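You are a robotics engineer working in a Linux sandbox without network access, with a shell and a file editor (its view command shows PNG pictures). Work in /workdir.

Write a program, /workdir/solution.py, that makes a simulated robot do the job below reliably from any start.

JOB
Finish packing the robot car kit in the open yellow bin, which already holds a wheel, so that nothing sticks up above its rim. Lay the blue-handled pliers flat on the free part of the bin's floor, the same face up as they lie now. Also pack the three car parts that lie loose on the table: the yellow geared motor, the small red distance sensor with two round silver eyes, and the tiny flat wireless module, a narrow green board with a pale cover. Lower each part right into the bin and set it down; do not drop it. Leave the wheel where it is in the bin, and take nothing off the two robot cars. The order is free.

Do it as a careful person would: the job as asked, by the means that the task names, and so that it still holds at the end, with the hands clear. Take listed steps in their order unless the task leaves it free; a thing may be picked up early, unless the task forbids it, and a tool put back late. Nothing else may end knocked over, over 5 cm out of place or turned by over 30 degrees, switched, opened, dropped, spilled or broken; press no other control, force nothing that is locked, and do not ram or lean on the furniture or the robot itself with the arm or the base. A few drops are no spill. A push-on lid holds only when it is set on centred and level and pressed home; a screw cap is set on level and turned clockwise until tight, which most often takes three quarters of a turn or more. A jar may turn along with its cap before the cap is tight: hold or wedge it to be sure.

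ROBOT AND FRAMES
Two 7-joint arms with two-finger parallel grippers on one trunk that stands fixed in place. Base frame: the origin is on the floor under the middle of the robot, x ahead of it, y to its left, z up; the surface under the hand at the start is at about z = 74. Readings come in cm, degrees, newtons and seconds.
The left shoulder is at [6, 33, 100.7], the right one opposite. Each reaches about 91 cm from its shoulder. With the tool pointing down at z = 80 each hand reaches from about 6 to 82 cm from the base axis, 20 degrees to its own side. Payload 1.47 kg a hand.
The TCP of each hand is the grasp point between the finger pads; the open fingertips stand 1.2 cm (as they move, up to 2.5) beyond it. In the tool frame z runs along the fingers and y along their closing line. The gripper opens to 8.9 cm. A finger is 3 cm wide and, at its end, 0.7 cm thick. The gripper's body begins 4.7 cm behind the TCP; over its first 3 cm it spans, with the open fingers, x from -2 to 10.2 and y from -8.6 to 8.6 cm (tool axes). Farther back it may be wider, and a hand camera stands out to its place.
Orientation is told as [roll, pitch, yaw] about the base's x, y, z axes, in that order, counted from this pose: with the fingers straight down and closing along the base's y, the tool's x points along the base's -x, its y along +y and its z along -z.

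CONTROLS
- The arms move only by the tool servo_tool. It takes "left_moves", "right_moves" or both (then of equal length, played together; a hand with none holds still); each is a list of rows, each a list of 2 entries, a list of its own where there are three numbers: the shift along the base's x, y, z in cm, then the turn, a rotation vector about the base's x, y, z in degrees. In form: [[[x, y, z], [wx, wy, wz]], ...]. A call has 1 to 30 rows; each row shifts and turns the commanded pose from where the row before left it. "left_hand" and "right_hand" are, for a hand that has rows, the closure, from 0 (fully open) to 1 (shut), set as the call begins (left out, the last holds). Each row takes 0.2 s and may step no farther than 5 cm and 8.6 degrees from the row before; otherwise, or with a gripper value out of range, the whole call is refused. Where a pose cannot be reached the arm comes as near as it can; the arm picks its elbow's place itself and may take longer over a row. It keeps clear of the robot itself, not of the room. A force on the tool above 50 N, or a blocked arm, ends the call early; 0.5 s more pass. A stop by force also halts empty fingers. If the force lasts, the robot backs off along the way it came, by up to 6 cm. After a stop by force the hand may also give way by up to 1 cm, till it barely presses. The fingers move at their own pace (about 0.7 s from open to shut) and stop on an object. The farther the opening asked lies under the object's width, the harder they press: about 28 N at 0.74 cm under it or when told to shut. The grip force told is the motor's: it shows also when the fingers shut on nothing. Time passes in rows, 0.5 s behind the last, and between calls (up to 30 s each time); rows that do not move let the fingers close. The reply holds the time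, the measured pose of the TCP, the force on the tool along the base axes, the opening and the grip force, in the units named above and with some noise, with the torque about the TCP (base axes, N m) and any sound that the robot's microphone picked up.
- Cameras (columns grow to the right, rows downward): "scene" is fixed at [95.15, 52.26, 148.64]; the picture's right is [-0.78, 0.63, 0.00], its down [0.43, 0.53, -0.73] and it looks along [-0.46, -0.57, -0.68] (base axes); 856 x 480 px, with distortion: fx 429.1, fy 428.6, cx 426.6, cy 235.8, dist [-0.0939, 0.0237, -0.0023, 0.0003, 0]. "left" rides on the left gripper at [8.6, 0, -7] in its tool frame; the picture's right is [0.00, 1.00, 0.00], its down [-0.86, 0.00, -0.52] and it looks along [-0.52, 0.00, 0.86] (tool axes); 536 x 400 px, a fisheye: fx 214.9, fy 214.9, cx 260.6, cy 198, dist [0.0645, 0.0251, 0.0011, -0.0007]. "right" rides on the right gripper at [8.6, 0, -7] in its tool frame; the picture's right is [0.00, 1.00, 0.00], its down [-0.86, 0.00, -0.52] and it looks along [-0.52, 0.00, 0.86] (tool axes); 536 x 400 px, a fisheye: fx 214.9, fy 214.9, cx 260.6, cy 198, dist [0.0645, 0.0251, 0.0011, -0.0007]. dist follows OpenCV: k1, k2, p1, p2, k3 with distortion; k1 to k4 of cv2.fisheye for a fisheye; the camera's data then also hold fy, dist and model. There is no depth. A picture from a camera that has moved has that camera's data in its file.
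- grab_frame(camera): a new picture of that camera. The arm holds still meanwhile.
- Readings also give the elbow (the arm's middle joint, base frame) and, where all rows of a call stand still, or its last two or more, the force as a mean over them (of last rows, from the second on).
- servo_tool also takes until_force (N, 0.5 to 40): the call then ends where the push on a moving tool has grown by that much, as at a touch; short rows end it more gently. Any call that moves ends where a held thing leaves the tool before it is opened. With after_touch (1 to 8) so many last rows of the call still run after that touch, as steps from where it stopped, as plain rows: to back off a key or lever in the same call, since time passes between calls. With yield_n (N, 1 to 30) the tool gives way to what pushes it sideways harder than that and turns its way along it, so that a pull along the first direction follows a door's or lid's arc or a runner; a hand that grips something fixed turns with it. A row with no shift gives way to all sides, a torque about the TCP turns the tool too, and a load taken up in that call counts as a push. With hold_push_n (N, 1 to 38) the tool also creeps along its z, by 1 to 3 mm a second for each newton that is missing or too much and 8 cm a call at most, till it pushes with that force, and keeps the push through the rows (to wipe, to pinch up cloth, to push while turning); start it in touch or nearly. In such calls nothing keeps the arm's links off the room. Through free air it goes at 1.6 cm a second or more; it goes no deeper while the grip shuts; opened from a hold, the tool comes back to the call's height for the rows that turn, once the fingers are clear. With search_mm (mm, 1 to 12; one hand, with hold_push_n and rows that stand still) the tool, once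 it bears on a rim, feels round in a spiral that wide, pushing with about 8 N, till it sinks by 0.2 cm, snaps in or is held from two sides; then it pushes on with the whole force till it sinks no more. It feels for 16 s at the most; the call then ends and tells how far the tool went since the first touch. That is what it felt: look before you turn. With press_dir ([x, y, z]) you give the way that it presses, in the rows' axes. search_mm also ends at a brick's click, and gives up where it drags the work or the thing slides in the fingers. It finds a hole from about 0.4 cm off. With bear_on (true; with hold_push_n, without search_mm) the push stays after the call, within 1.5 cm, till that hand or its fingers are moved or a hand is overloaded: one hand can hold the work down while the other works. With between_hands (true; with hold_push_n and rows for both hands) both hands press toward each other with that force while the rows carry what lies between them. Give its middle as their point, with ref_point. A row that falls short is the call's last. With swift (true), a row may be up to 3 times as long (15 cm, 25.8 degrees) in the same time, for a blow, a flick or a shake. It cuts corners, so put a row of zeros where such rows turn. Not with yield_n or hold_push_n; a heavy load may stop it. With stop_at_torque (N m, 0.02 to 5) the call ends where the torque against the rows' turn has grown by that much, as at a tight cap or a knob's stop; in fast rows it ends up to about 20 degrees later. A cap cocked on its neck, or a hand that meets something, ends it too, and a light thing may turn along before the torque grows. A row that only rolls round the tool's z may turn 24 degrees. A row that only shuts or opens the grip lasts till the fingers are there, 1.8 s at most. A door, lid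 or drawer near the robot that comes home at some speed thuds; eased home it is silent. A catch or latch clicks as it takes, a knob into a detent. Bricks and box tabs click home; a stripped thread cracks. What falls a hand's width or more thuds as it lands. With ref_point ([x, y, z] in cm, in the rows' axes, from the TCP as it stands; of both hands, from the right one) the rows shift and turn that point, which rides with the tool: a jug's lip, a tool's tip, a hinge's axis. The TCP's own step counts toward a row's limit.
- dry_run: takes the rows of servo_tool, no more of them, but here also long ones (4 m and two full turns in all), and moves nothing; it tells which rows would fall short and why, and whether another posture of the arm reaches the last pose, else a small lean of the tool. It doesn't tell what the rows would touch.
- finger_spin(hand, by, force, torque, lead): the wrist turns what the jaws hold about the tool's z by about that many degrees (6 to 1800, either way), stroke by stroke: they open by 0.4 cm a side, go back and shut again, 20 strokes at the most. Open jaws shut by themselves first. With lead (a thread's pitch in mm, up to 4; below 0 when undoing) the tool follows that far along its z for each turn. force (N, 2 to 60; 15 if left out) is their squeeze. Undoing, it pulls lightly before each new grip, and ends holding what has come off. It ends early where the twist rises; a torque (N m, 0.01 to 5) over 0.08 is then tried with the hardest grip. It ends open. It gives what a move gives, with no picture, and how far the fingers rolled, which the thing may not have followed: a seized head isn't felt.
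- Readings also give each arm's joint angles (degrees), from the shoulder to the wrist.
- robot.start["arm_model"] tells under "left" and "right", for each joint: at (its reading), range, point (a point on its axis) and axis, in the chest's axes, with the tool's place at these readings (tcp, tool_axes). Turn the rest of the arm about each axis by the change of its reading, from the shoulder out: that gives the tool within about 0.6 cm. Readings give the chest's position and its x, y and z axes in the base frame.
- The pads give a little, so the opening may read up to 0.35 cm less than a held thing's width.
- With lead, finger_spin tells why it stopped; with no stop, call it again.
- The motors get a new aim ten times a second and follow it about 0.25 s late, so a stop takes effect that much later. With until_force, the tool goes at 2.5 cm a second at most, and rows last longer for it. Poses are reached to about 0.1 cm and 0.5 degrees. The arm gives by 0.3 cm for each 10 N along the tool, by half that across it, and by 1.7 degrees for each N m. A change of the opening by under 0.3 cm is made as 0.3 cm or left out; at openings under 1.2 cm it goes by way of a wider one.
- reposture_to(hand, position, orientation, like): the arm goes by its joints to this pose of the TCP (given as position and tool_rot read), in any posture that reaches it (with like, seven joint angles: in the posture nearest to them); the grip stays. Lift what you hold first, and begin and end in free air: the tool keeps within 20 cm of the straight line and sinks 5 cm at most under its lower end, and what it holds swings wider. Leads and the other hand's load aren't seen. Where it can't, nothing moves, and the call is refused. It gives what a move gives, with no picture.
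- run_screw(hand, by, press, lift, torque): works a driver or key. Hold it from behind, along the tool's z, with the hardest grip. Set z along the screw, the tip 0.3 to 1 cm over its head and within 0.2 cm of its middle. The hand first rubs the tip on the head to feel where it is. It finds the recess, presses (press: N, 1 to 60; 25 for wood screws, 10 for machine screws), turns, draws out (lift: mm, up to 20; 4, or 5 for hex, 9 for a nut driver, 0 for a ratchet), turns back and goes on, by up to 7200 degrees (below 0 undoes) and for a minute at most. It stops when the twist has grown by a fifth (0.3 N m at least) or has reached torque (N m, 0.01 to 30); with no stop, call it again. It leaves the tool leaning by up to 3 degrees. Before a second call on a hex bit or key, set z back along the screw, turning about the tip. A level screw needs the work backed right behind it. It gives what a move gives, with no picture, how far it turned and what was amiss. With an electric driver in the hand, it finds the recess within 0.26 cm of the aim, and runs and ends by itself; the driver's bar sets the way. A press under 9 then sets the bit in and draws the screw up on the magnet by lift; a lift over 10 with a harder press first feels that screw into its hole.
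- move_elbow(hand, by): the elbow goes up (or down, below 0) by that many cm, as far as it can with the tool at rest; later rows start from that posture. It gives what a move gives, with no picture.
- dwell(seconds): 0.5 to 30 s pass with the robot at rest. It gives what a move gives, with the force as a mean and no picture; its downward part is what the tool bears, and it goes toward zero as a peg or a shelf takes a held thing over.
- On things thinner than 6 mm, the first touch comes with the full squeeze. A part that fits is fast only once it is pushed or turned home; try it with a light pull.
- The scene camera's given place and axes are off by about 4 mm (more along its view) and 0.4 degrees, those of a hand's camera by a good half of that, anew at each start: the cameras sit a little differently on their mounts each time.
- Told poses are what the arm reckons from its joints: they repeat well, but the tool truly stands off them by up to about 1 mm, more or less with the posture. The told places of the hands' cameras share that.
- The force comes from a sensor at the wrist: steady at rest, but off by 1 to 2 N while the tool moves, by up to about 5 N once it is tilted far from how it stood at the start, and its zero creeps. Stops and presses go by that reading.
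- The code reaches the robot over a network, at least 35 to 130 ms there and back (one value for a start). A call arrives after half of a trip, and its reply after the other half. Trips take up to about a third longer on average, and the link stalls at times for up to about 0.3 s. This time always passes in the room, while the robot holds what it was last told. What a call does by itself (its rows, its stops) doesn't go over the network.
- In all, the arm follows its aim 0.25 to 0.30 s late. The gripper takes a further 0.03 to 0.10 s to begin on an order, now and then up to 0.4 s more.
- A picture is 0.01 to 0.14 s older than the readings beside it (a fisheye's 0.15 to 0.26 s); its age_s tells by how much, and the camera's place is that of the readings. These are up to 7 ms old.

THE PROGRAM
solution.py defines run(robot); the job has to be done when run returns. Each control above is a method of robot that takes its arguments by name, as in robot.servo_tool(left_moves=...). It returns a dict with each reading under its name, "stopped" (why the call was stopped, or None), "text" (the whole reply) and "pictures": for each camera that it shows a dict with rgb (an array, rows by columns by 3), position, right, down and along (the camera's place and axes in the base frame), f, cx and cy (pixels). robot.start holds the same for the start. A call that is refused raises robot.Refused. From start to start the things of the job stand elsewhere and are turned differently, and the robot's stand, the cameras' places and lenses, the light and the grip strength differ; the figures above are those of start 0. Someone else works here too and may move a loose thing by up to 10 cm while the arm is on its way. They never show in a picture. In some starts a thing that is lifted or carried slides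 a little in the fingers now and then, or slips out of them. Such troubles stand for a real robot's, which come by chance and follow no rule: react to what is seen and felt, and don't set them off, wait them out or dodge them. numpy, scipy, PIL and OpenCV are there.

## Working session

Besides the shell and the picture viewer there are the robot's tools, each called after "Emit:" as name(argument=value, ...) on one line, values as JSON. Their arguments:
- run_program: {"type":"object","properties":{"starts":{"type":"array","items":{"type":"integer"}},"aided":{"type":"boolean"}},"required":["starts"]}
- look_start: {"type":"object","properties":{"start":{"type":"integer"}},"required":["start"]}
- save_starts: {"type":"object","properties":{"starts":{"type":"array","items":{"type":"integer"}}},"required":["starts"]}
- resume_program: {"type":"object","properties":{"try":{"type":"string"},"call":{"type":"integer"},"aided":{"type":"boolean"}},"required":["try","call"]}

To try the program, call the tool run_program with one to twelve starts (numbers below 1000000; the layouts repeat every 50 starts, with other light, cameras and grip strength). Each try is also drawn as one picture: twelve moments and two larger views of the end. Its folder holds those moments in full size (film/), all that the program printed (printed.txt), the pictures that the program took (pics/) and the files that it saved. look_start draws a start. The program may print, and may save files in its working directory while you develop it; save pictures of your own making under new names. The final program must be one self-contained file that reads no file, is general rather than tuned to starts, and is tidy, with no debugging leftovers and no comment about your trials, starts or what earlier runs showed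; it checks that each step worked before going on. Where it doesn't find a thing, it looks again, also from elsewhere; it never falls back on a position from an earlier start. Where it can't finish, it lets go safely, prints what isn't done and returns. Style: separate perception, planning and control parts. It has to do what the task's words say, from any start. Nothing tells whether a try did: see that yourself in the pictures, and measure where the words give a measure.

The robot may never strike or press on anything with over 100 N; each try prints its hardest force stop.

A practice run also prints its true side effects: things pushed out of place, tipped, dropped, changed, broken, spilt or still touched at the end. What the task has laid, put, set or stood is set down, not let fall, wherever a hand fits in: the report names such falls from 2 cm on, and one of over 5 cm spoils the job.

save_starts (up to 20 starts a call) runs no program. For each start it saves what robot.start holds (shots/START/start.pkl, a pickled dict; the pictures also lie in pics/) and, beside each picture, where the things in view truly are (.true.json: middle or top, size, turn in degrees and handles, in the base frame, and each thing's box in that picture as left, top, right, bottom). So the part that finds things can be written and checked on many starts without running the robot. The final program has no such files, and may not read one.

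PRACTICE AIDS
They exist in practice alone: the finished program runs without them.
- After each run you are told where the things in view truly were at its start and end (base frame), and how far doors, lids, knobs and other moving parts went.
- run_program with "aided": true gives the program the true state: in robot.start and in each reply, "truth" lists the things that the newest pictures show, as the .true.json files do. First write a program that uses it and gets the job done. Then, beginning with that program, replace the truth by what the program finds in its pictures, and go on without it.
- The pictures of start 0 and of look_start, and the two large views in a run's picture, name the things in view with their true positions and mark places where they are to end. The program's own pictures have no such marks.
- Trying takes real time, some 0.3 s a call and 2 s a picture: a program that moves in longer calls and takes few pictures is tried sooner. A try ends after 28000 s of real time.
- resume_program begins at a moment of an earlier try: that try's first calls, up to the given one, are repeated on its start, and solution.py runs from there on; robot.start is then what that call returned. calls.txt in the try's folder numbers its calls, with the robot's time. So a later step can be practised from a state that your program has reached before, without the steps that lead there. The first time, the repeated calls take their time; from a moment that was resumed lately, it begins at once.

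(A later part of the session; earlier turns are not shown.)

```bash
cd /workdir; cat src/a_head.py src/b_geometry.py src/bb_things.py src/c_view.py
```

```text
"""Pack the pliers, the geared motor, the distance sensor and the wireless module into the yellow bin.

The hands' cameras survey the table: they find the bin and the things, and map the room that is free. Each thing is
then looked at from close by, pinched, carried over the bin and lowered until it touches the floor. A part that lies
where no hand fits, such as under a car, is first raked into the open with the pliers.

Parts: geometry (hand, arm, things, bin), perception (camera pictures only), planning (viewpoints, grasps, set-downs,
paths, rake strokes) and control (moves and the job itself). Lengths are in cm, angles in degrees, forces in N.
"""
import contextlib
import functools
import heapq
import itertools
from dataclasses import dataclass, field, replace

import cv2
import numpy as np
from scipy import ndimage
from scipy.optimize import minimize
from scipy.spatial.transform import Rotation

# ======================================================================================================
# Geometry
# ======================================================================================================

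TABLE_Z = 74.0
FULL_OPENING = 8.9
ANY_ANGLE = 181.0
FINGERS_DOWN = np.diag([-1.0, 1.0, -1.0])
UP = np.array([0.0, 0.0, 1.0])


def turn(yaw=0.0, pitch=0.0, roll=0.0):
    return Rotation.from_euler("ZYX", [yaw, pitch, roll], degrees=True).as_matrix()


def tool_axes(yaw, tilt=0.0, lean=0.0):
    """Tool axes as columns. Tilt raises the camera's side, lean turns about the fingers' width."""
    return turn(yaw, tilt, lean) @ FINGERS_DOWN


def tool_angles(axes):
    """Yaw, tilt and lean of the tool."""
    return Rotation.from_matrix(axes @ FINGERS_DOWN).as_euler("ZYX", degrees=True)


def wrap(angle):
    return (angle + 180.0) % 360.0 - 180.0


def bearing(vector):
    return float(np.degrees(np.arctan2(vector[1], vector[0])))


def heading(angle):
    return turn(angle)[:, 0]


def steps(low, high, spacing):
    return np.linspace(low, high, int(np.ceil(abs(high - low) / spacing - 1e-6)) + 1)


def lattice(*axes):
    return np.stack(np.meshgrid(*axes, indexing="ij"), -1).reshape(-1, len(axes)).astype(float)


def segment(a, b, spacing):
    a, b = np.asarray(a, float), np.asarray(b, float)
    return np.linspace(a, b, len(steps(0, np.linalg.norm(b - a), spacing)))


def polyline(corners, spacing):
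    return np.vstack([segment(a, b, spacing) for a, b in zip(corners[:-1], corners[1:])])


def box_surface(x, y, z, spacing):
    points = lattice(*(steps(*span, spacing) for span in (x, y, z)))
    low, high = points.min(0), points.max(0)
    return points[(np.isclose(points, low) | np.isclose(points, high)).any(1)]


@dataclass
class Pose:
    """A place and axes (as columns) in the frame of whatever holds it."""
    position: np.ndarray
    axes: np.ndarray

    def apply(self, points):
        return np.asarray(points, float) @ self.axes.T + self.position

    def inverse(self):
        return Pose(-self.position @ self.axes, self.axes.T)

    def shifted(self, shift):
        return Pose(self.position + np.asarray(shift, float), self.axes)

    def __matmul__(self, other):
        return Pose(self.apply(other.position), self.axes @ other.axes)


def angle_between(first, second):
    return np.degrees(np.arccos(np.clip(((first * second).sum() - 1) / 2, -1, 1)))


def alike(a, b, distance=0.8, angle=25.0):
    return np.linalg.norm(a.position - b.position) < distance and angle_between(a.axes, b.axes) < angle


def flat_pose(x, y, yaw, z=TABLE_Z):
    return Pose(np.array([x, y, z], float), turn(yaw))


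def tip_reach(opening):
    """How far the fingertips stand beyond the TCP; the linkage pushes them out as they close."""
    return np.sqrt(5.5 ** 2 - (opening / 2 - 0.9) ** 2) - 3.0


def finger_parts(opening):
    """Point sets of the tips, shanks and links of both fingers, in the tool frame."""
    tip, inner = tip_reach(opening), opening / 2
    knuckle = np.array([0.0, 5.3 + 0.42 * opening, -3.6 - 0.25 * opening])
    link = polyline([[0, inner + 0.2, tip - 4], [0, inner + 1.5, tip - 3.3], knuckle,
                     [0, 5.0, knuckle[2] - 2.3]], 0.7)
    parts = [box_surface((-1.5, 1.5), (inner, inner + 0.7), (tip - 1.0, tip), 0.75),
             box_surface((-1.5, 1.5), (inner, inner + 1.0), (tip - 4.0, tip - 1.0), 1.0),
             np.vstack([link + [side, 0, 0] for side in (-0.6, 0.6)])]
    return parts + [part * [1, -1, 1] for part in parts]


def body_points():
    """Surface points of the gripper's body, its camera and the wrist flange, in the tool frame."""
    parts = [box_surface((-5.7, -3.3), (-1.6, 1.6), (-11.6, -8.0), 1.2),
             lattice(steps(-2, 3, 1.7), steps(-4, 4, 1.6), [-4.6]),
             segment([3.6, 0, -11.3], [8, 0, -8.4], 0.6)]
    for z in steps(-4.6, -15.1, 1.0):
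        share = (-4.6 - z) / 10.5
        back, front = -2 - 1.7 * share, 3 + 0.7 * share
        half, cut = 5.25 - 0.55 * share ** 2, 0.8 + 1.7 * share
        side = polyline([[back, 0, z], [back, half - cut, z], [back + cut, half, z], [front - cut, half, z],
                         [front, half - cut, z], [front, 0, z]], 1.3)
        parts += [side, side * [1, -1, 1]]
    for y in (-1.3, 0.0, 1.3):
        parts.append(polyline([[7.4, y, -7.5], [9.6, y, -6.3], [10.9, y, -8.3], [8.9, y, -9.5], [7.4, y, -7.5]], 1.0))
    circle = np.array([heading(angle) for angle in range(0, 360, 20)])
    parts += [circle * 4.6 + [0, 0, z] for z in steps(-16.5, -28.5, 1.5)]
    return np.unique(np.vstack(parts).round(2), axis=0)


BODY_POINTS = body_points()


@functools.lru_cache(maxsize=None)
def hand_points(opening):
    return np.vstack(finger_parts(opening) + [BODY_POINTS])


class Kinematics:
    """One arm's chain, built from the robot's own model."""
    SHOULDER_ROOM = 26.0

    def __init__(self, start, hand):
        model = start["arm_model"][hand]
        chest = Pose(np.array(start["chest position"]), np.array(start["chest axes"]).T)
        self.at = np.radians(model["at"])
        self.low, self.high = np.radians(model["range"]).T + [[0.06], [-0.06]]
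        self.high[3] = min(self.high[3], np.radians(170))
        self.points = chest.apply(model["point"])
        self.axes = np.array(model["axis"]) @ chest.axes.T
        self.axes /= np.linalg.norm(self.axes, axis=1, keepdims=True)
        self.tool = chest @ Pose(np.array(model["tcp"]),
                                 Rotation.from_matrix(np.array(model["tool_axes"]).T).as_matrix())
        self.shoulder = self.points[0]

    def forward(self, joints):
        """The tool's pose, and a point on and the direction of each joint's axis."""
        rotation, shift = np.eye(3), np.zeros(3)
        points, axes = np.zeros((7, 3)), np.zeros((7, 3))
        for i, step in enumerate(Rotation.from_rotvec(self.axes * (joints - self.at)[:, None]).as_matrix()):
            points[i], axes[i] = rotation @ self.points[i] + shift, rotation @ self.axes[i]
            rotation = rotation @ step
            shift = points[i] - rotation @ self.points[i]
        return Pose(shift, rotation) @ self.tool, points, axes

    def tracks(self, joints, poses):
        """Whether the arm can go through the poses without a jump of its joints or a straight wrist."""
        for pose in poses:
            last, joints = joints, self.solve(pose, joints)
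            if joints is None or np.abs(joints - last).max() > 0.7 or joints[5] < 0.1:
                return False
        return True

    def elbow_up(self, pose):
        """Rough joint angles for a pose, with the elbow up."""
        azimuth = bearing(pose.position - 28 * pose.axes[:, 2] - self.shoulder)
        joints = np.array([np.radians(azimuth) * self.axes[0, 2], 0.3, 0.0, 1.6, 0.0, 1.2, 0.0])
        tool, _, axes = self.forward(joints)
        joints[6] = np.radians(wrap(tool_angles(pose.axes)[0] - tool_angles(tool.axes)[0])) * np.sign(axes[6, 2])
        return joints

    def solve(self, pose, near=None):
        """Joint angles (radians) for the pose, elbow up or near the given ones.

        None where the pose is out of reach or takes the wrist too near the other shoulder.
        """
        joints = self.elbow_up(pose) if near is None else near
        for _ in range(40):
            joints = np.clip(joints, self.low, self.high)
            tool, points, axes = self.forward(joints)
            error = np.r_[pose.position - tool.position,
                          20 * Rotation.from_matrix(pose.axes @ tool.axes.T).as_rotvec()]
            if np.linalg.norm(error) < 0.05:
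                apart = np.linalg.norm(points - self.shoulder * [1, -1, 1], axis=1).min()
                return joints if apart > self.SHOULDER_ROOM else None
            jacobian = np.vstack([np.cross(axes, tool.position - points).T, 20 * axes.T])
            jacobian[:, 2] = 0.0
            step = np.linalg.solve(jacobian.T @ jacobian + 0.5 * np.eye(7), jacobian.T @ error)
            joints = joints + step * min(1.0, 0.4 / np.abs(step).max())
        return None


@dataclass
class Block:
    colour: str
    pose: Pose
    half: np.ndarray

    def distance(self, points):
        """Signed distance of points from the block."""
        beyond = np.abs(self.pose.inverse().apply(points)) - self.half
        return np.linalg.norm(np.maximum(beyond, 0), axis=-1) + np.minimum(beyond.max(-1), 0)


def block(colour, x, y, z):
    spans = np.array([x, y, z], float)
    return Block(colour, Pose(spans.mean(1), np.eye(3)), np.ptp(spans, axis=1) / 2)


def bar(colour, a, b, width, height):
    """A block lying along the level line from a to b."""
    a, b = np.array(a, float), np.array(b, float)
    return Block(colour, Pose(np.r_[(a + b) / 2, 0.0], turn(bearing(b - a))),
                 np.array([np.linalg.norm(b - a), width, height]) / 2)


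@dataclass
class Site:
    """A place to pinch a thing, in its own frame: the line to close along and the width met there.

    On one handle of the pliers, `free_side` points to the other handle. That side has to ride higher,
    or the hinge swings open. Far from their middle, only much tilted pads meet enough of the handle to bear them.
    """
    point: tuple
    across: tuple
    width: float
    cost: float = 0.0
    free_side: tuple = None
    least_tilt: float = -90.0


@dataclass
class Mark:
    """A patch of colour that gives a thing away: where its middle may lie on the thing, and the range of its area."""
    colour: str
    points: list
    area: tuple


@dataclass(eq=False)
class Kind:
    """A thing to pack: coloured blocks about its middle, with x along its length.

    It may rest at any of the `rolls` about its length. Its outline is sampled at the `grain`, and a match that
    scores `sure` or more is beyond doubt. The `slot` is the place in the bin that leaves room for the others, with x
    counted toward the wheel's side; for the pliers it is how far their front half may reach that way.
    """
    name: str
    blocks: list
    mark: Mark
    sites: list
    rolls: tuple
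    grain: float
    sure: float
    slot: tuple

    @functools.lru_cache(maxsize=None)
    def points(self, spacing=0.6):
        return np.vstack([part.pose.apply(box_surface(*np.c_[-part.half, part.half], spacing)) for part in self.blocks])

    def distance(self, points):
        return np.min([part.distance(points) for part in self.blocks], axis=0)

    def resting(self, x, y, yaw, roll, floor=TABLE_Z):
        """Its pose when it lies on a level surface, rolled about its length."""
        axes = turn(yaw, 0, roll)
        return Pose(np.array([x, y, floor - (self.points(20.0) @ axes[2]).min()]), axes)


PLIERS = Kind(
    name="pliers",
    blocks=[part for side in (1, -1) for part in (
        bar("blue", (-8.5, 2.0 * side), (-2.6, 2.0 * side), 1.25, 1.3),
        bar("blue", (-2.6, 2.0 * side), (1.5, 1.4 * side), 1.3, 1.3),
        bar("metal", (1.5, 1.35 * side), (3.8, 0.5 * side), 0.8, 0.9))]
    + [block("metal", (3.5, 6.2), (-1.15, 1.15), (-0.8, 0.5)), block("metal", (6.2, 8.6), (-0.65, 0.65), (-0.4, 0.4))],
    mark=Mark("blue", [(-3.5, 1.9, 0), (-3.5, -1.9, 0), (-3.5, 0, 0)], (4.0, 45.0)),
    sites=[Site((along, out * side, 0), (splay * side, 1, 0), 1.44, cost, (0, -side, 0), least_tilt)
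           for side in (1, -1) for along, out, splay, cost, least_tilt in (
               (-2.0, 1.92, 0.1, 0.0, -90.0), (-3.2, 1.92, 0.1, 0.4, -90.0), (-5.3, 2.0, 0.0, 2.5, 55.0))],
    rolls=(0,), grain=0.25, sure=0.77, slot=(-1.0, 0.0))
HINGE = np.array([5.0, 0.0, 0.0])
MOTOR = Kind(
    name="geared motor",
    blocks=[block("yellow", (-0.4, 3.15), (-0.92, 0.92), (-1.1, 1.1)),
            block("yellow", (-1.55, -0.4), (-0.9, 0.9), (-0.9, 0.9)),
            block("pale", (-2.6, -1.55), (-0.75, 0.75), (-0.9, 0.9)),
            block("dark", (-3.1, -2.6), (-0.75, 0.75), (-0.85, 0.85))],
    mark=Mark("yellow", [(0.8, 0, 0)], (4.0, 22.0)),
    sites=[Site((along, 0, 0), (0, 1, 0), 1.83, cost) for along, cost in ((0.5, 0.0), (1.8, 0.5), (-0.6, 0.6))]
    + [Site((0, 0, 0), (1, 0, 0), 6.35, 1.5)],
    rolls=(0,), grain=0.15, sure=0.58, slot=(3.3, -0.3))
SENSOR = Kind(
    name="distance sensor",
    blocks=[block("red", (-2.25, 2.25), (0.45, 0.65), (-1.05, 1.05))]
    + [block("metal", (middle - 0.72, middle + 0.72), (-0.8, 0.45), (-0.7, 0.7)) for middle in (-1.0, 1.0)],
    mark=Mark("red", [(0, 0.55, 0)], (0.3, 14.0)),
    sites=[Site((0, 0, 0), (0, 1, 0), 1.6), Site((0, 0, 0), (0, 0, 1), 2.1), Site((0, 0.2, 0), (1, 0, 0), 4.5, 0.5)],
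    rolls=(17, 90, -90), grain=0.12, sure=0.74, slot=(3.8, -4.2))
MODULE = Kind(
    name="wireless module",
    blocks=[block("dark", (-1.9, -0.8), (-0.78, 0.78), (-0.25, 0.0)),
            block("white", (-0.8, 1.1), (-0.8, 0.8), (-0.25, 0.2)),
            block("green", (1.1, 1.87), (-0.78, 0.78), (-0.25, -0.05))],
    mark=Mark("green", [(1.5, 0, 0)], (0.2, 3.5)),
    sites=[Site((along, 0, 0), (0, 1, 0), 1.6, cost) for along, cost in ((0.0, 0.0), (-1.15, 0.6), (1.15, 0.6))]
    + [Site((0, 0, 0), (1, 0, 0), 3.8, 0.8)],
    rolls=(0,), grain=0.12, sure=0.56, slot=(3.8, -8.2))
KINDS = (MODULE, PLIERS, MOTOR, SENSOR)

# The bin, in a frame on the table under its middle; its low front faces -y.
RIM_HEIGHT = 12.3
FLOOR_HEIGHT = 0.4
BIN_FACES = {"side": (1, 0, 0, 7.8), "back": (0, 1, 0, 12.2), "front": (0, -1, 0, 12.2),
             "top": (0, 0, 1, 0), "foot": (0, 0, -1, 0)}
HALF_OUTLINE = [
    ((7.47, -11.74, 12.3), (7.47, 11.65, 12.3), "side", "top"),
    ((0, 11.65, 12.3), (7.47, 11.65, 12.3), "back", "top"),
    ((7.11, -11.01, 0), (7.11, 11.14, 0), "side", "foot"),
    ((0, 11.14, 0), (7.11, 11.14, 0), "back", "foot"),
    ((0, -11.01, 0), (7.11, -11.01, 0), "front", "foot"),
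    ((7.11, 11.14, 0), (7.47, 11.65, 12.3), "side", "back"),
    ((7.11, -11.01, 0), (7.47, -11.74, 12.3), "side", "front"),
    ((0, -11.75, 6.36), (6.5, -11.75, 6.36), "front", "top"),
    ((6.5, -11.75, 6.36), (6.5, -11.74, 12.3), "front", "top")]
BIN_EDGES = np.array([np.multiply(edge[:2], [side, 1, 1]) for side in (1, -1) for edge in HALF_OUTLINE])
BIN_EDGE_FACES = np.array([[np.multiply(BIN_FACES[face], [side, 1, 1, 1]) for face in edge[2:]]
                           for side in (1, -1) for edge in HALF_OUTLINE])
BIN_WALLS = [block("yellow", *spans) for spans in (
    ((6.85, 7.5), (-11.7, 11.7), (-1, 12.5)), ((-7.5, -6.85), (-11.7, 11.7), (-1, 12.5)),
    ((-7, 7), (11.0, 11.7), (-1, 12.5)), ((-7, 7), (9.3, 11.1), (9.5, 11.3)), ((-7, 7), (-11.7, -10.9), (-1, 6.8)),
    ((6.3, 7.2), (-11.7, -11.0), (-1, 12.5)), ((-7.2, -6.3), (-11.7, -11.0), (-1, 12.5)))]
WHEEL_RADIUS = 3.3
WHEEL_HEIGHT = 2.9

# ======================================================================================================
# Perception
# ======================================================================================================

def sample(image, pixels):
    """Bilinear values of an image at any array of pixel places."""
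    flat = np.ascontiguousarray(pixels, np.float32).reshape(-1, 2)
    count = len(flat)
    grid = np.zeros((-(-count // 1024) * 1024, 2), np.float32)
    grid[:count] = flat
    values = cv2.remap(image, grid.reshape(-1, 1024, 2), None, cv2.INTER_LINEAR, borderMode=cv2.BORDER_CONSTANT)
    return values.reshape((-1,) + image.shape[2:])[:count].reshape(pixels.shape[:-1] + image.shape[2:])


def disc(radius):
    return (np.hypot(*np.mgrid[-radius:radius + 1, -radius:radius + 1]) < radius + 0.5).astype(np.uint8)


class Camera:
    """A hand's fisheye camera: its lens and its mount in the tool frame."""

    def __init__(self, picture, tool):
        self.focal = np.array([picture["f"], picture["fy"]])
        self.centre = np.array([picture["cx"], picture["cy"]])
        self.lens = np.array(picture["dist"], float)
        self.mount = tool.inverse() @ self.told_pose(picture)
        height, width = picture["rgb"].shape[:2]
        self.size = (height, width)
        across = (np.stack(np.meshgrid(np.arange(width), np.arange(height)), -1) - self.centre) / self.focal
        bent = np.linalg.norm(across, axis=-1) + 1e-9
        table = np.linspace(0, 1.6, 400)
        angle = np.interp(bent, self.bend(table), table)
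        self.rays = np.dstack([across * (np.sin(angle) / bent)[..., None], np.cos(angle)])
        self.usable = (bent < 1.2) & (across[..., 1] < 0.57)

    @staticmethod
    def told_pose(picture):
        return Pose(np.array(picture["position"], float),
                    np.array([picture["right"], picture["down"], picture["along"]], float).T)

    def bend(self, angle):
        return angle * np.polyval(np.r_[self.lens[::-1], 1.0], angle * angle)

    def pixels(self, local):
        """Pixel places of points given in the camera's frame."""
        radius = np.hypot(local[..., 0], local[..., 1]) + 1e-9
        scale = self.bend(np.minimum(np.arctan2(radius, local[..., 2]), 1.6)) / radius
        return local[..., :2] * scale[..., None] * self.focal + self.centre

    def tool_pixels(self, points, offset=0.0):
        return self.pixels(self.mount.inverse().apply(points) - offset)

    def calibrate(self, pictures):
        """Find how far the camera sits off its told place, from the outline of the open fingertips."""
        brightest = np.max([picture["rgb"] for picture in pictures], axis=0).mean(2).astype(np.float32)
        bright = cv2.GaussianBlur(np.minimum(brightest, np.percentile(brightest[self.usable], 15)), (0, 0), 0.8)
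        tip, inner = tip_reach(FULL_OPENING), FULL_OPENING / 2
        edges = [([1.5, inner + 0.2, tip], [1.5, inner + 0.6, tip]),
                 ([-1.2, inner, tip - 0.1], [1.0, inner, tip - 0.1]),
                 ([-1.5, inner, tip - 2.4], [-1.5, inner, tip - 0.6])]
        points, normals = [], []
        for side, (a, b) in itertools.product((1, -1), edges):
            line = np.linspace(a, b, 8) * [1, side, 1]
            run = np.gradient(self.tool_pixels(line), axis=0)
            points.append(line)
            normals.append(side * run[:, ::-1] * [1, -1] / np.linalg.norm(run, axis=1, keepdims=True))
        points, normals = np.vstack(points), np.vstack(normals)

        def contrast(offsets, reach):
            pixels = self.tool_pixels(points, offsets[..., None, :])
            return (sample(bright, pixels + reach * normals) - sample(bright, pixels - reach * normals)).mean(-1)

        offset = np.zeros(3)
        for span, reach in ((0.8, 2.0), (0.16, 1.2), (0.04, 1.2)):
            offsets = offset + lattice(*[np.linspace(-span, span, 17)] * 3)
            offset = offsets[np.argmax(contrast(offsets, reach))]
        self.mount = self.mount.shifted(self.mount.axes @ offset)


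class View:
    """One picture with its camera's pose, its colours relative to the table's and its bare-table mask."""

    def __init__(self, camera, picture, tool, opening):
        self.camera = camera
        self.tool = tool
        self.pose = Pose(tool.apply(camera.mount.position), camera.told_pose(picture).axes)
        self.rays = (camera.rays @ self.pose.axes.T).astype(np.float32)
        self.fingers = self.covered([camera.tool_pixels(part) for part in finger_parts(opening)], 1)
        self.visible = camera.usable & ~self.fingers
        logs = np.log(cv2.GaussianBlur(picture["rgb"].astype(np.float32), (0, 0), 0.6) + 10.0)
        light = logs @ np.float32([0.3, 0.5, 0.2])
        colour = np.dstack([light, logs[..., 0] - logs[..., 1], logs[..., 2] - logs[..., 1]])
        slope = np.hypot(*np.gradient(cv2.GaussianBlur(light, (0, 0), 0.9)))
        table = self.table_pixels(colour, slope)
        self.colour = colour - np.median(colour[table], axis=0)
        self.bare = self.bare_table(slope, table)
        self.layers = np.dstack([self.colour, self.visible * (1 + self.bare)]).astype(np.float32)

    def covered(self, outlines, margin):
        """The mask of the hulls of sets of pixel places, widened by a margin."""
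        mask = np.zeros(self.camera.size, np.uint8)
        for outline in outlines:
            cv2.fillConvexPoly(mask, cv2.convexHull(outline.round().astype(np.int32)), 1)
        return cv2.dilate(mask, disc(margin)) > 0

    def patch(self, sighting, margin):
        return self.covered([self.pixels(sighting.pose.apply(sighting.kind.points(20.0)))], margin)

    def table_pixels(self, colour, slope):
        """The bright, smooth and nearly grey pixels below the horizon: mostly the table's top."""
        grey = self.visible & (self.rays[..., 2] < -0.3) & (np.abs(colour[..., 1:]).max(2) < 0.3)
        if grey.sum() < 500:
            return self.visible
        lit = grey & (colour[..., 0] > np.percentile(colour[grey][:, 0], 90) - 0.35)
        return lit & (slope <= np.percentile(slope[lit], 80))

    def bare_table(self, slope, table):
        """Large grey regions without edges or lines; soft shadows count as table."""
        light = self.colour[..., 0]
        tint = np.abs(cv2.GaussianBlur(self.colour, (0, 0), 1.2)[..., 1:]).max(2)
        detail = np.abs(cv2.GaussianBlur(light, (0, 0), 0.8) - cv2.GaussianBlur(light, (0, 0), 1.6))
        smooth = detail < max(0.008, 5.0 * np.median(detail[table])) * (1 - np.minimum(light, 0))
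        plain = self.visible & smooth & (slope < 0.045) & (tint < 0.08) & (light > -1.2)
        plain = cv2.morphologyEx(plain.astype(np.uint8), cv2.MORPH_OPEN, np.ones((3, 3), np.uint8))
        count, labels, stats, _ = cv2.connectedComponentsWithStats(plain, connectivity=4)
        area = stats[:, cv2.CC_STAT_AREA]
        level = np.bincount(labels.ravel(), light.ravel(), count) / np.maximum(area, 1)
        keep = (area > 500) & (level > -0.6)
        keep[0] = False
        return keep[labels]

    def evenly_lit(self):
        """The layers with each pixel's light taken against that of its neighbourhood."""
        light = self.colour[..., 0]
        ground = cv2.medianBlur(np.clip(200 + 60 * light, 0, 255).astype(np.uint8), 31).astype(np.float32)
        return np.dstack([1.3 * (light - (cv2.GaussianBlur(ground, (0, 0), 2) - 200) / 60), self.layers[..., 1:]])

    def past_wires(self):
        """The layers with red and orange pixels counted as out of sight."""
        return np.dstack([self.colour, self.layers[..., 3] * (self.colour[..., 1] < 0.2)])

    def pixels(self, points):
        return self.camera.pixels((points - self.pose.position) @ self.pose.axes)

    def ground(self, mask, height=0.0):
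        """Where the rays of the masked pixels meet the level that high above the table."""
        rays = self.rays[mask]
        length = (TABLE_Z + height - self.pose.position[2]) / np.minimum(rays[:, 2], -1e-3)
        return self.pose.position + rays * length[:, None]
```

```bash
cd /workdir; cat src/d_match.py src/e_bin.py src/f_space.py
```

```text
def ramp(value, low, high):
    return np.clip((value - low) / (high - low), 0.0, 1.0)


def likeness(name, colour):
    """How well colours (light, red minus green, blue minus green; logs, relative to the ground) fit a name."""
    light, red, blue = colour[..., 0], colour[..., 1], colour[..., 2]
    if name == "blue":
        return ramp(blue - red, 0.12, 0.55) * ramp(blue, 0.05, 0.2)
    if name == "yellow":
        return ramp(-blue, 0.3, 1.1) * ramp(red, 0.6, 0.4)
    if name == "red":
        return ramp(red, 0.08, 0.45) * ramp(blue, -0.45, -0.2)
    if name == "green":
        return ramp(-red, 0.04, 0.35) * ramp(blue, 0.05, -0.08) * ramp(light, 0.0, -0.3)
    grey = ramp(np.maximum(np.abs(red), np.abs(blue)), 0.45, 0.12)
    if name == "dark":
        return ramp(light, -0.1, -0.7) * (0.3 + 0.7 * grey)
    if name == "metal":
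        return grey
    if name == "white":
        return grey * ramp(light, -0.2, 0.2)
    return grey * ramp(light, -0.6, -0.1)


@dataclass
class Sighting:
    """Where a thing is and how well the pictures bear that out; a score of 0 stands for a mere guess."""
    kind: Kind
    pose: Pose
    score: float


class Matcher:
    """Finds one kind of thing on the table by laying its outline, as each camera would see it, over the pictures."""
    LEVEL = TABLE_Z
    WITNESSES = 2
    WEIGHTS = {"rim": 2.0, "halo": 0.7, "metal": 0.7}

    def __init__(self, kind):
        self.kind = kind
        self.outlines = {}

    def layers(self, view):
        return view.layers

    def fit(self, name, colour, bare):
        """How well colours, and whether they are the bare table's, suit the part of the outline with that name."""
        if name == "halo":
            return 0.12 + 0.88 * bare
        if name == "rim":
            return (1 - likeness(self.kind.mark.colour, colour)) * likeness("pale", colour)
        return likeness(name, colour) * (1 - 0.9 * bare)

    def credit(self, parts):
        """A factor on the score, from the colours at all parts of the outline together."""
        return 1.0

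    def outline(self, direction):
        """The points seen along a direction in the thing's frame, by colour, with a rim and a halo around them."""
        key = tuple(np.round(6 * direction / np.linalg.norm(direction)).astype(int))
        if key not in self.outlines:
            self.outlines[key] = self.cast(np.array(key) / np.linalg.norm(key) + [1e-4, 2e-4, 3e-4])
        return self.outlines[key]

    def cast(self, direction):
        kind = self.kind
        first = np.array([1.0, 0, 0]) - direction * direction[0]
        first /= np.linalg.norm(first)
        plane = np.array([first, np.cross(direction, first)])
        spans = np.abs(kind.points(20.0) @ plane.T).max(0) + 1.8
        across = [steps(-span, span, kind.grain) for span in spans]
        origins = lattice(*across) @ plane
        depths = []
        for part in kind.blocks:
            start, run = part.pose.inverse().apply(origins), direction @ part.pose.axes
            ends = np.array([(-part.half - start) / run, (part.half - start) / run])
            enter, leave = ends.min(0).max(1), ends.max(0).min(1)
            depths.append(np.where(enter < leave, enter, np.inf))
        depth = np.min(depths, axis=0)
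        colours = np.array([part.colour for part in kind.blocks])[np.argmin(depths, axis=0)]
        hit = np.isfinite(depth)
        missed = ~hit.reshape(len(across[0]), -1)
        apart, nearest = ndimage.distance_transform_edt(missed, kind.grain, return_indices=True)
        apart, depth = apart.ravel(), depth.reshape(apart.shape)[tuple(nearest)].ravel()
        surface = origins + depth[:, None] * direction
        groups = {"rim": surface[~hit & (apart < 3.1 * kind.grain)],
                  "halo": surface[(apart > 1.3) & (apart < 1.7)][::3]}
        groups.update({name: surface[hit & (colours == name)] for name in sorted(set(colours[hit]))})
        return {name: points for name, points in groups.items() if len(points) > 3}

    def scores(self, view, poses, thinning=1):
        """The fit (0 to 1) of nearly alike poses in one view, and the share of the thing that is in sight."""
        groups = self.outline((poses[0].position - view.pose.position) @ poses[0].axes)
        groups = {name: points[::thinning if len(points) > 12 * thinning else 1] for name, points in groups.items()}
        points = np.vstack(list(groups.values())) @ np.array([pose.axes.T for pose in poses])
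        values = sample(self.layers(view), view.pixels(points + np.array([pose.position for pose in poses])[:, None]))
        ends = np.cumsum([len(group) for group in groups.values()])
        parts = dict(zip(groups, np.split(values, ends[:-1], axis=1)))
        grey = (parts["rim"][..., 3] > 0.99) * (likeness("metal", parts["rim"]) + 0.01) + 1e-6
        ground = np.average(parts["rim"][..., 0], axis=1, weights=grey)
        total = np.full(len(poses), 0.0 if self.kind.mark.colour in groups else -3.0)
        weights = [self.WEIGHTS.get(name, 1.0) for name in parts]
        for (name, part), weight in zip(parts.items(), weights):
            fit = self.fit(name, part[..., :3] - np.outer(ground, [1, 0, 0])[:, None], np.maximum(part[..., 3] - 1, 0))
            seen = part[..., 3] > 0.99
            total += weight * np.log(((fit * seen).sum(1) + 0.3) / (seen.sum(1) + 1.0))
        in_sight = (values[:, ends[1]:, 3] > 0.99).mean(1)
        return np.exp(total / sum(weights)) * ramp(in_sight, 0.1, 0.55) * self.credit(parts), in_sight

    def seeds(self, view):
        """Where patches like the thing's mark are seen."""
        mark = self.kind.mark
        mask = (self.fit(mark.colour, self.layers(view), 0.0) > 0.45) & view.visible & (view.rays[..., 2] < -0.3)
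        count, labels, stats, _ = cv2.connectedComponentsWithStats(mask.astype(np.uint8))
        if count < 2:
            return []
        places = view.ground(mask, self.LEVEL - TABLE_Z - self.kind.points(20.0)[:, 2].min())
        sizes = stats[1:, cv2.CC_STAT_AREA]
        middles = np.array([np.bincount(labels[mask], axis)[1:] for axis in places.T]).T / sizes[:, None]
        ranges = np.linalg.norm(middles - view.pose.position, axis=1)
        areas = sizes * (ranges / view.camera.focal[0]) ** 2
        return middles[(areas > mark.area[0]) & (areas < mark.area[1]) & (ranges < 48) & (sizes > 5)]

    def guess(self, view, seed):
        """The best coarse pose in each way of lying that puts the thing's mark on the seed."""
        kind = self.kind
        shifts = lattice(*[np.array([-2.5, 0, 2.5]) * kind.grain] * 2, [0])
        found = []
        for roll in kind.rolls:
            level = kind.resting(0, 0, 0, roll, self.LEVEL)
            best = (0.0, None)
            for yaw in range(0, 360, 10 if kind is PLIERS else 20):
                axes = turn(yaw) @ level.axes
                poses = [Pose((seed - axes @ key + shift) * [1, 1, 0] + level.position, axes)
                         for key in self.kind.mark.points for shift in shifts]
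                scores = self.scores(view, poses, thinning=5)[0]
                if scores.max() > best[0]:
                    best = (scores.max(), poses[int(np.argmax(scores))])
            found.append(Sighting(kind, best[1], best[0]))
        return found

    def best_views(self, views, pose):
        """The views that bear a pose out best, among those that have it in sight."""
        rated = []
        for view in views:
            if np.linalg.norm(view.pose.position - pose.position) < 50:
                (score,), (seen,) = self.scores(view, [pose], thinning=2)
                if seen > 0.55:
                    rated.append((score * (0.7 + 0.3 * seen), view))
        return [view for _, view in sorted(rated, key=lambda item: -item[0])[:self.WITNESSES]]

    def refine(self, views, pose):
        """Shift and turn a pose on its level until it fits the views best."""
        moves = lattice([0, -1, 1], [0, -1, 1], [0, -1, 1])
        swing = np.degrees(1.5 / self.kind.points(20.0)[:, 0].max())
        for step in (0.3, 0.15, 0.07, 0.03):
            for _ in range(6):
                poses = [Pose(pose.position + [x, y, 0], turn(swing * yaw) @ pose.axes) for x, y, yaw in moves * step]
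                scores = np.mean([self.scores(view, poses)[0] for view in views], axis=0)
                pose = poses[int(np.argmax(scores))]
                if np.argmax(scores) == 0:
                    break
        return Sighting(self.kind, pose, float(scores.max()))

    def search(self, views, allowed, hints=()):
        """Sightings at allowed places, best first. Hinted poses are tried even where the thing's mark does not show."""
        guesses = [guess for view in views for seed in self.seeds(view) if allowed(seed)
                   for guess in self.guess(view, seed) if guess.score > 0.3]
        guesses += [Sighting(self.kind, pose, 1.0) for pose in hints]
        found, tried = [], []
        for guess in sorted(guesses, key=lambda item: -item.score):
            if len(tried) >= 12 + len(hints) or any(alike(guess.pose, other) for other in tried):
                continue
            tried.append(guess.pose)
            chosen = self.best_views(views, guess.pose)
            if len(chosen) >= min(len(views), self.WITNESSES - 1):
                found.append(self.refine(chosen, guess.pose))
        return sorted(found, key=lambda item: -item.score)

    def comb(self, views, rough):
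        """Sightings close to a rough pose, at any turn. Each pose is rated by the views that suit it best."""
        rated = []
        for yaw in range(0, 360, 12):
            poses = [Pose(rough.position + shift, turn(yaw) @ rough.axes)
                     for shift in lattice(*[steps(-1.5, 1.5, 0.3)] * 2, [0])]
            scores = np.sort([self.scores(view, poses, thinning=2)[0] for view in views
                              if np.linalg.norm(view.pose.position - rough.position) < 50], axis=0)
            scores = scores[-self.WITNESSES:].mean(0)
            rated.append((scores.max(), poses[int(np.argmax(scores))]))
        rated.sort(key=lambda item: -item[0])
        return self.search(views, lambda place: False, [pose for _, pose in rated[:4]])


def distinct_poses(sightings):
    """The poses of the sightings, in order, without those that lie close to an earlier one."""
    poses = []
    for sighting in sightings:
        if not any(alike(sighting.pose, pose, 4.5, ANY_ANGLE) for pose in poses):
            poses.append(sighting.pose)
    return poses


def handle_pose(view, pliers, side):
    """The pliers' pose swung about their hinge until the handle on that side lies where the view shows it."""
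    def swung(swing):
        return pliers @ Pose(HINGE, turn(-side * swing)) @ Pose(-HINGE, np.eye(3))

    handle, swings = lattice(steps(-6.5, -1, 0.5), [2.0 * side], [0.4]), steps(-6, 36, 1)
    points = np.array([swung(swing).apply(handle) for swing in swings])
    fits = likeness("blue", sample(view.colour, view.pixels(points))).mean(1)
    swing = swings[fits >= 0.85 * fits.max()].mean()
    return swung(swing) if fits.max() > 0.4 and swing > 4 else pliers


class ModuleMatcher(Matcher):
    """The module may lie behind red wires, and spots on other boards look much like it."""

    def layers(self, view):
        return view.past_wires

    def credit(self, parts):
        """Each of its parts is in sight, its cover stands out from its dark end, and no more green lies around it."""
        if len(parts) < 5:
            return 0.0
        in_sight = np.min([(part[..., 3] > 0.99).mean(1) for part in parts.values()], axis=0)
        contrast = np.median(parts["white"][..., 0], axis=1) - np.percentile(parts["dark"][..., 0], 30, axis=1)
        around = np.hstack([parts["rim"], parts["halo"]])
        green = ((around[..., 1] < -0.05) & (around[..., 2] < -0.03)).mean(1)
        return ramp(in_sight, -0.3, 0.4) * ramp(contrast, 0.05, 0.5) * ramp(green, 0.5, 0.1)


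class ShadeMatcher(Matcher):
    """Suggests where the module may lie in deep shade: only its pattern of dark, pale and dark stands out there.

    Other things show that pattern too, so more views have to agree on a pose.
    """
    WITNESSES = 4

    def __init__(self):
        blocks = [replace(part, colour="pale" if part.colour == "white" else "dark") for part in MODULE.blocks]
        super().__init__(replace(MODULE, blocks=blocks, mark=Mark("dark", [(-1.35, 0, 0)], (0.4, 4.0))))

    def layers(self, view):
        return view.evenly_lit

    def hints(self, views, allowed):
        poses = [sighting.pose for sighting in self.search(views, allowed)[:4]]
        return poses + [Pose(pose.position, turn(180) @ pose.axes) for pose in poses]


class BinMatcher(Matcher):
    """Finds a thing on the bin's yellow floor. The motor's own yellow is only a little brighter and stronger."""
    LEVEL = TABLE_Z + FLOOR_HEIGHT
    WEIGHTS = {"rim": 1.5, "halo": 0.0, "yellow": 2.5}

    def layers(self, view):
        return view.evenly_lit

    def fit(self, name, colour, bare):
        """In the bin's shade all colours are weaker, and those of small parts blur into yellow."""
        light, red, blue = colour[..., 0], colour[..., 1], colour[..., 2]
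        if name == "rim":
            return ramp(-blue, 0.2, 0.5) * (ramp(-blue, 1.2, 0.9) if self.kind is MOTOR else 1)
        if name == "yellow":
            return ramp(-blue, 0.9, 1.2) * ramp(light, -0.2, 0.05)
        if name == "blue":
            return ramp(blue - red, -0.1, 0.3)
        if name == "green":
            return ramp(red, 0.08, -0.08) * ramp(blue, 0.0, -0.2)
        if name == "red":
            return ramp(red, 0.13, 0.25) * ramp(blue, -0.65, -0.4)
        if name == "dark":
            return ramp(light, 0.05, -0.3) * ramp(blue, -0.7, -0.4)
        grey = ramp(blue, -0.6, -0.3) * ramp(blue - red, 0.2, 0.05)
        return grey * ramp(light, -0.2 if name == "white" else -1.0, 0.0)


def yellow_outline(view, carried=None):
    """Rays along the outline of the large yellow patches, where neither hand, load nor frame cuts it."""
    hand = view.fingers | (view.patch(carried, 8) if carried else False)
    light, red, blue = np.moveaxis(view.colour, -1, 0)
    yellow = np.exp(light - 0.3 * red - 0.2 * blue) * ((np.exp(red) + 1) / 2 - np.exp(blue))
    mask = view.visible & (blue < -0.22) & (red > -0.05) & (red < 0.4)
    mask &= yellow > 0.45 * cv2.dilate(yellow, np.ones((5, 5), np.uint8))
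    mask = cv2.morphologyEx(mask.astype(np.uint8), cv2.MORPH_CLOSE, np.ones((5, 5), np.uint8))
    _, labels, stats, _ = cv2.connectedComponentsWithStats(mask)
    areas = stats[labels, cv2.CC_STAT_AREA] * mask
    mask = areas > max(1200, 0.15 * areas.max())
    joined = (mask | (cv2.dilate(hand.astype(np.uint8), disc(3)) > 0)).astype(np.uint8)
    columns, rows = np.vstack(cv2.findContours(joined, cv2.RETR_EXTERNAL, cv2.CHAIN_APPROX_NONE)[0])[::4, 0].T
    inner = cv2.erode((view.visible & ~hand).astype(np.uint8), disc(5), borderValue=0) > 0
    return view.rays[rows, columns][inner[rows, columns]]


def edge_gaps(pose, origins, rays):
    """How far each ray passes from the nearest of those edges that form the bin's silhouette."""
    origins, rays = pose.inverse().apply(origins), (rays @ pose.axes)[:, None]
    facing = np.einsum("efk,nk->nef", BIN_EDGE_FACES[..., :3], origins) - BIN_EDGE_FACES[..., 3]
    silhouette = (facing.prod(-1) < 0) | (np.abs(facing).min(-1) < 1.0)
    starts, runs = origins[:, None] - BIN_EDGES[:, 0], BIN_EDGES[:, 1] - BIN_EDGES[:, 0]
    starts = starts - (starts * rays).sum(-1, keepdims=True) * rays
    runs = runs - (runs * rays).sum(-1, keepdims=True) * rays
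    share = np.clip((starts * runs).sum(-1) / ((runs * runs).sum(-1) + 1e-9), 0, 1)
    return np.where(silhouette, np.linalg.norm(starts - share[..., None] * runs, axis=-1), 100.0).min(1)


def fit_bin(views, guesses, scales, carried=None):
    """The bin's pose whose edges best follow the yellow outlines, and the share of them that it explains.

    Among fits that are about as good, the one from the first guess is taken.
    """
    outlines = [yellow_outline(view, carried) for view in views]
    rays = np.vstack(outlines)
    origins = np.vstack([np.tile(view.pose.position, (len(part), 1)) for view, part in zip(views, outlines)])
    if len(rays) < 30:
        return None, 0.0

    def gaps(values, thinning=1):
        return edge_gaps(flat_pose(*values[:2], 5 * values[2]), origins[::thinning], rays[::thinning])

    def settle(values, scale, thinning):
        simplex = values + np.vstack([np.zeros(3), scale * np.eye(3)])
        return minimize(lambda trial: np.log1p((gaps(trial, thinning) / scale) ** 2).mean(), values,
                        method="Nelder-Mead", options={"initial_simplex": simplex, "xatol": 0.05 * scale, "fatol": 1.0})

    results = []
    for guess in guesses:
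        values = np.r_[guess.position[:2], bearing(guess.axes[:, 0]) / 5]
        for scale in scales:
            result = settle(values, scale, 1 + len(rays) // 400)
            values = result.x
        results.append(result)
    best = min(results, key=lambda item: item.fun + 0.1 * (item is not results[0]))
    values = settle(best.x, scales[-1], 1).x
    return flat_pose(*values[:2], 5 * values[2]), float((gaps(values) < 0.4).mean())


def refit_bin(view, pose, carried):
    """The pose of a bin that may have been moved, from one view close above it, or None."""
    for spread, scales in ((1.5, (0.6, 0.2)), (7.0, (3.0, 1.0, 0.2))):
        guesses = [pose.shifted(shift) for shift in lattice([0, -spread, spread], [0, -spread, spread], [0])]
        found, share = fit_bin([view], guesses, scales, carried)
        if share > 0.75:
            return found
    return None


def find_bin(views):
    """The bin's pose from several views, or None."""
    places = np.vstack([view.ground((likeness("yellow", view.colour) > 0.6) & view.visible, 6.0) for view in views])
    if len(places) < 2000:
        return None
    middle = np.median(places, axis=0)
    guesses = [flat_pose(middle[0], middle[1], yaw) for yaw in range(0, 360, 45)]
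    pose, share = fit_bin(views, guesses, (3.0, 1.0, 0.25))
    return pose if share > 0.5 else None


def find_wheel(views, bin_pose):
    """The middle of the dark tyre in the bin, in the bin's frame."""
    middles = lattice(steps(-3.75, 3.75, 0.25), steps(-8, 8, 0.25), [WHEEL_HEIGHT])
    tyre = np.array([heading(angle) for angle in range(0, 360, 20)]) * (WHEEL_RADIUS - 0.3)
    points = bin_pose.apply(middles[:, None] + tyre)
    votes = np.zeros(len(middles))
    for view in views:
        if np.linalg.norm((view.pose.position - bin_pose.position)[:2]) < 25:
            values = sample(view.layers, view.pixels(points))
            black = ramp(values[..., 0], -0.7, -1.2) * ramp(values[..., 2], -0.8, -0.4)
            votes += (black * (values[..., 3] > 0.99)).mean(1)
    return middles[np.argmax(votes), :2]


class Field:
    """Distances to the nearest obstacle on a grid; outside the grid the nearest cell counts."""

    def __init__(self, origin, cell, values):
        self.origin, self.cell, self.values = np.asarray(origin, float), cell, values.astype(np.float32)

    def __call__(self, points):
        places = ((points - self.origin) / self.cell).reshape(-1, 3).T
        return ndimage.map_coordinates(self.values, places, order=1, mode="nearest").reshape(points.shape[:-1])


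class Clutter:
    """The room that other things may take up: all that no camera has looked through onto the bare table."""
    CELL = 0.5
    LOW = np.array([10.25, -62.25, TABLE_Z + 0.25])
    HIGH = np.array([115.25, 62.25, TABLE_Z + 31.25])
    TALLEST = 21.0
    OVERHANG = 14.0

    def __init__(self):
        self.axes = [steps(low, high, self.CELL) for low, high in zip(self.LOW, self.HIGH)]
        self.solid = np.ones([len(axis) for axis in self.axes], bool)
        self.solid[:, :, self.axes[2] > TABLE_Z + self.TALLEST] = False
        self.table = np.zeros(self.solid.shape[:2], bool)
        self.cached = None

    def carve(self, view, sightings, bin_pose):
        """Clear what a view shows to be empty. The bin and the things to pack are kept apart, as models.

        The line of sight to a thing is cleared only at its own level, as thin wires may cross it higher up. The room
        over the broad pliers is never seen against the table, so there all is cleared that looks blue or pale.
        """
        empty = view.bare.astype(np.uint8)
        yellow = cv2.dilate((likeness("yellow", view.colour) > 0.4).astype(np.uint8), np.ones((9, 9), np.uint8))
        cells = np.argwhere(self.solid)
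        points = (self.LOW + cells * self.CELL).astype(np.float32)
        offsets = points - view.pose.position
        ranges = np.linalg.norm(offsets, axis=1)
        near = (ranges < 60) & (offsets[:, 2] < -0.3 * ranges)
        cells, points, offsets, ranges = cells[near], points[near], offsets[near], ranges[near]
        if not len(cells):
            return
        pixels = view.pixels(points)
        needed = np.maximum(0.2 * view.camera.focal[0] / ranges, 1.0)

        def inside(mask):
            return sample(cv2.distanceTransform(mask * view.visible, cv2.DIST_L2, 3), pixels) > needed

        free = inside(empty)
        for sighting in sightings:
            top = sighting.pose.apply(sighting.kind.points(20.0))[:, 2].max()
            patch = view.patch(sighting, 7)
            free |= (points[:, 2] < top + self.CELL) & inside(empty | patch)
            if sighting.kind is PLIERS:
                free |= inside(empty | patch & (likeness("blue", view.colour) + likeness("pale", view.colour) > 0.05))
        self.table[tuple(cells[free & (cells[:, 2] == 0), :2].T)] = True
        rim_level = points + offsets * ((TABLE_Z + RIM_HEIGHT / 2 - points[:, 2]) / offsets[:, 2])[:, None]
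        towards_bin = (np.abs(bin_pose.inverse().apply(rim_level)[:, :2]) < [14, 18]).all(1)
        free |= towards_bin & (points[:, 2] > TABLE_Z + RIM_HEIGHT) & inside(empty | yellow)
        self.solid[tuple(cells[free].T)] = False
        self.cached = None

    def table_top(self):
        """The columns within the rectangle about the large stretches of bare table, less a margin."""
        _, labels, stats, _ = cv2.connectedComponentsWithStats(self.table.astype(np.uint8))
        areas = stats[labels, cv2.CC_STAT_AREA] * self.table
        outline = cv2.minAreaRect(np.argwhere(areas >= 0.05 * areas.max())[:, ::-1].astype(np.int32))
        top = cv2.fillConvexPoly(np.zeros(self.table.shape, np.uint8), cv2.boxPoints(outline).astype(np.int32), 1)
        return cv2.erode(top, np.ones((13, 13), np.uint8)) > 0

    def obstacles(self, bin_pose):
        """Solid cells that hang together with something standing on the table."""
        columns = lattice(self.axes[0], self.axes[1], [TABLE_Z])
        local = np.abs(bin_pose.inverse().apply(columns)[:, :2]).reshape(self.table.shape + (2,))
        under_bin = (local < [10.5, 14.7]).all(2)
        standing = self.solid[:, :, 0] & self.table_top() & ~under_bin
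        apart = ndimage.distance_transform_edt(~standing) * self.CELL
        overhang = np.minimum(self.OVERHANG, 2.0 + 3.0 * (self.axes[2] - TABLE_Z))
        solid = self.solid & (apart[..., None] < overhang) & ~under_bin[..., None]
        roots = solid & (self.axes[2] < TABLE_Z + self.CELL)
        return ndimage.binary_dilation(roots, np.ones((3, 3, 3)), int(self.TALLEST / self.CELL), solid)

    def distances(self, bin_pose):
        if self.cached is None:
            apart = ndimage.distance_transform_edt(~self.obstacles(bin_pose)) * self.CELL
            self.cached = Field(self.LOW, self.CELL, apart)
        return self.cached


class Watch:
    """Tells from pictures of the fixed camera how far the bulk of the clutter near a place has been pushed."""
    LAYER = 10

    def __init__(self, picture, scene, place):
        clutter = scene.clutter
        inner = ndimage.distance_transform_edt(clutter.obstacles(scene.bin_pose)[:, :, self.LAYER]).ravel() > 4
        columns = lattice(*clutter.axes[:2], [clutter.axes[2][self.LAYER]])
        bulk = columns[inner & (np.linalg.norm(columns - place, axis=1) < 14)]
        camera = Camera.told_pose(picture).inverse()
        self.scale = camera.apply(place)[2] / picture["f"]
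        self.grey = cv2.cvtColor(picture["rgb"], cv2.COLOR_RGB2GRAY)
        mask = np.zeros_like(self.grey)
        if len(bulk):
            lens = np.array([[picture["f"], 0, picture["cx"]], [0, picture["fy"], picture["cy"]], [0, 0, 1]])
            distortion = np.array(picture["dist"], float)
            for pixel in cv2.projectPoints(camera.apply(bulk), np.zeros(3), np.zeros(3), lens, distortion)[0]:
                cv2.circle(mask, pixel[0].round().astype(int).tolist(), 2, 1, -1)
        self.corners = cv2.goodFeaturesToTrack(self.grey, 100, 0.02, 3, mask=mask)

    def shift(self, picture):
        """The median shift of the corners that can be followed there and back; zero if too few can."""
        if self.corners is None:
            return 0.0
        grey = cv2.cvtColor(picture["rgb"], cv2.COLOR_RGB2GRAY)
        there = cv2.calcOpticalFlowPyrLK(self.grey, grey, self.corners, None, winSize=(11, 11), maxLevel=2)[0]
        back = cv2.calcOpticalFlowPyrLK(grey, self.grey, there, None, winSize=(11, 11), maxLevel=2)[0]
        shifts = np.linalg.norm(there - self.corners, axis=-1)[np.linalg.norm(back - self.corners, axis=-1) < 1.0]
        return float(np.median(shifts)) * self.scale if len(shifts) >= 8 else 0.0


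@dataclass
class Scene:
    """All that is known of the table. The wheel and the packed things are kept in the bin's frame."""
    bin_pose: Pose
    wheel: np.ndarray
    clutter: Clutter = field(default_factory=Clutter)
    loose: dict = field(default_factory=dict)
    packed: dict = field(default_factory=dict)

    def guess(self, kind, pose):
        """Note where a thing should lie; it has to be looked for before it is taken."""
        self.loose[kind] = Sighting(kind, pose, 0.0)

    def in_bin(self, point):
        return bool((np.abs(self.bin_pose.inverse().apply(point)[:2]) < [7.3, 11.5]).all())

    def on_bin_floor(self, point):
        from_wheel = np.linalg.norm(self.bin_pose.inverse().apply(point)[:2] - self.wheel)
        return self.in_bin(point) and from_wheel > WHEEL_RADIUS - 0.5

    def lies_clear(self, kind):
        """Whether a packed thing lies beside the wheel and the others rather than on them."""
        fixed, packed = self.prisms(self.packed[kind].apply(kind.points()), kind)
        return min(apart.min() for apart, _ in fixed[-1:] + packed) > -0.55

    def done(self, kind):
        return kind in self.packed and kind not in self.loose

    def prisms(self, places, *without):
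        """For the bin's walls and wheel, and for what is packed: level distances from places in the bin, and tops."""
        def prism(part):
            corners = part.pose.apply(lattice(*np.c_[-part.half, part.half]))
            axes = turn(bearing(part.pose.axes[:, 0]))
            half = np.abs((corners - part.pose.position) @ axes).max(0)
            upright = Block(part.colour, Pose(part.pose.position, axes), np.r_[half[:2], 1e3])
            return upright.distance(places), corners[:, 2].max()

        wheel = (np.linalg.norm(places[..., :2] - self.wheel, axis=-1) - WHEEL_RADIUS, WHEEL_HEIGHT)
        packed = [prism(replace(part, pose=pose @ part.pose))
                  for kind, pose in self.packed.items() if kind not in without for part in kind.blocks]
        return [prism(wall) for wall in BIN_WALLS] + [wheel], packed

    def obstacle_field(self, *without):
        """Distances from the clutter, the bin and the things other than the given ones."""
        clutter = self.clutter
        values = clutter.distances(self.bin_pose).values.copy()
        places = lattice(clutter.axes[0], clutter.axes[1], [TABLE_Z]).reshape(values.shape[:2] + (3,))
        near = np.linalg.norm(places - self.bin_pose.position, axis=-1) < 30
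        fixed, packed = self.prisms(self.bin_pose.inverse().apply(places[near]), *without)
        values[near] = np.minimum(values[near], prism_distances(fixed + packed, clutter.axes[2] - TABLE_Z))
        for kind, sighting in self.loose.items():
            if kind not in without:
                near = np.linalg.norm(places - sighting.pose.position, axis=-1) < 18
                points = places[near][:, None] + np.outer(clutter.axes[2] - TABLE_Z, UP)
                values[near] = np.minimum(values[near], kind.distance(sighting.pose.inverse().apply(points)))
        return Field(clutter.LOW, clutter.CELL, values)


def prism_distances(prisms, heights):
    """Distances from upright prisms, for each of their places and each of the heights."""
    result = np.float32(100.0)
    for apart, top in prisms:
        above = (heights - top).astype(np.float32)
        apart = apart[..., None].astype(np.float32)
        distance = np.hypot(np.maximum(apart, 0), np.maximum(above, 0)) + np.minimum(np.maximum(apart, above), 0)
        result = np.minimum(result, distance)
    return result
```

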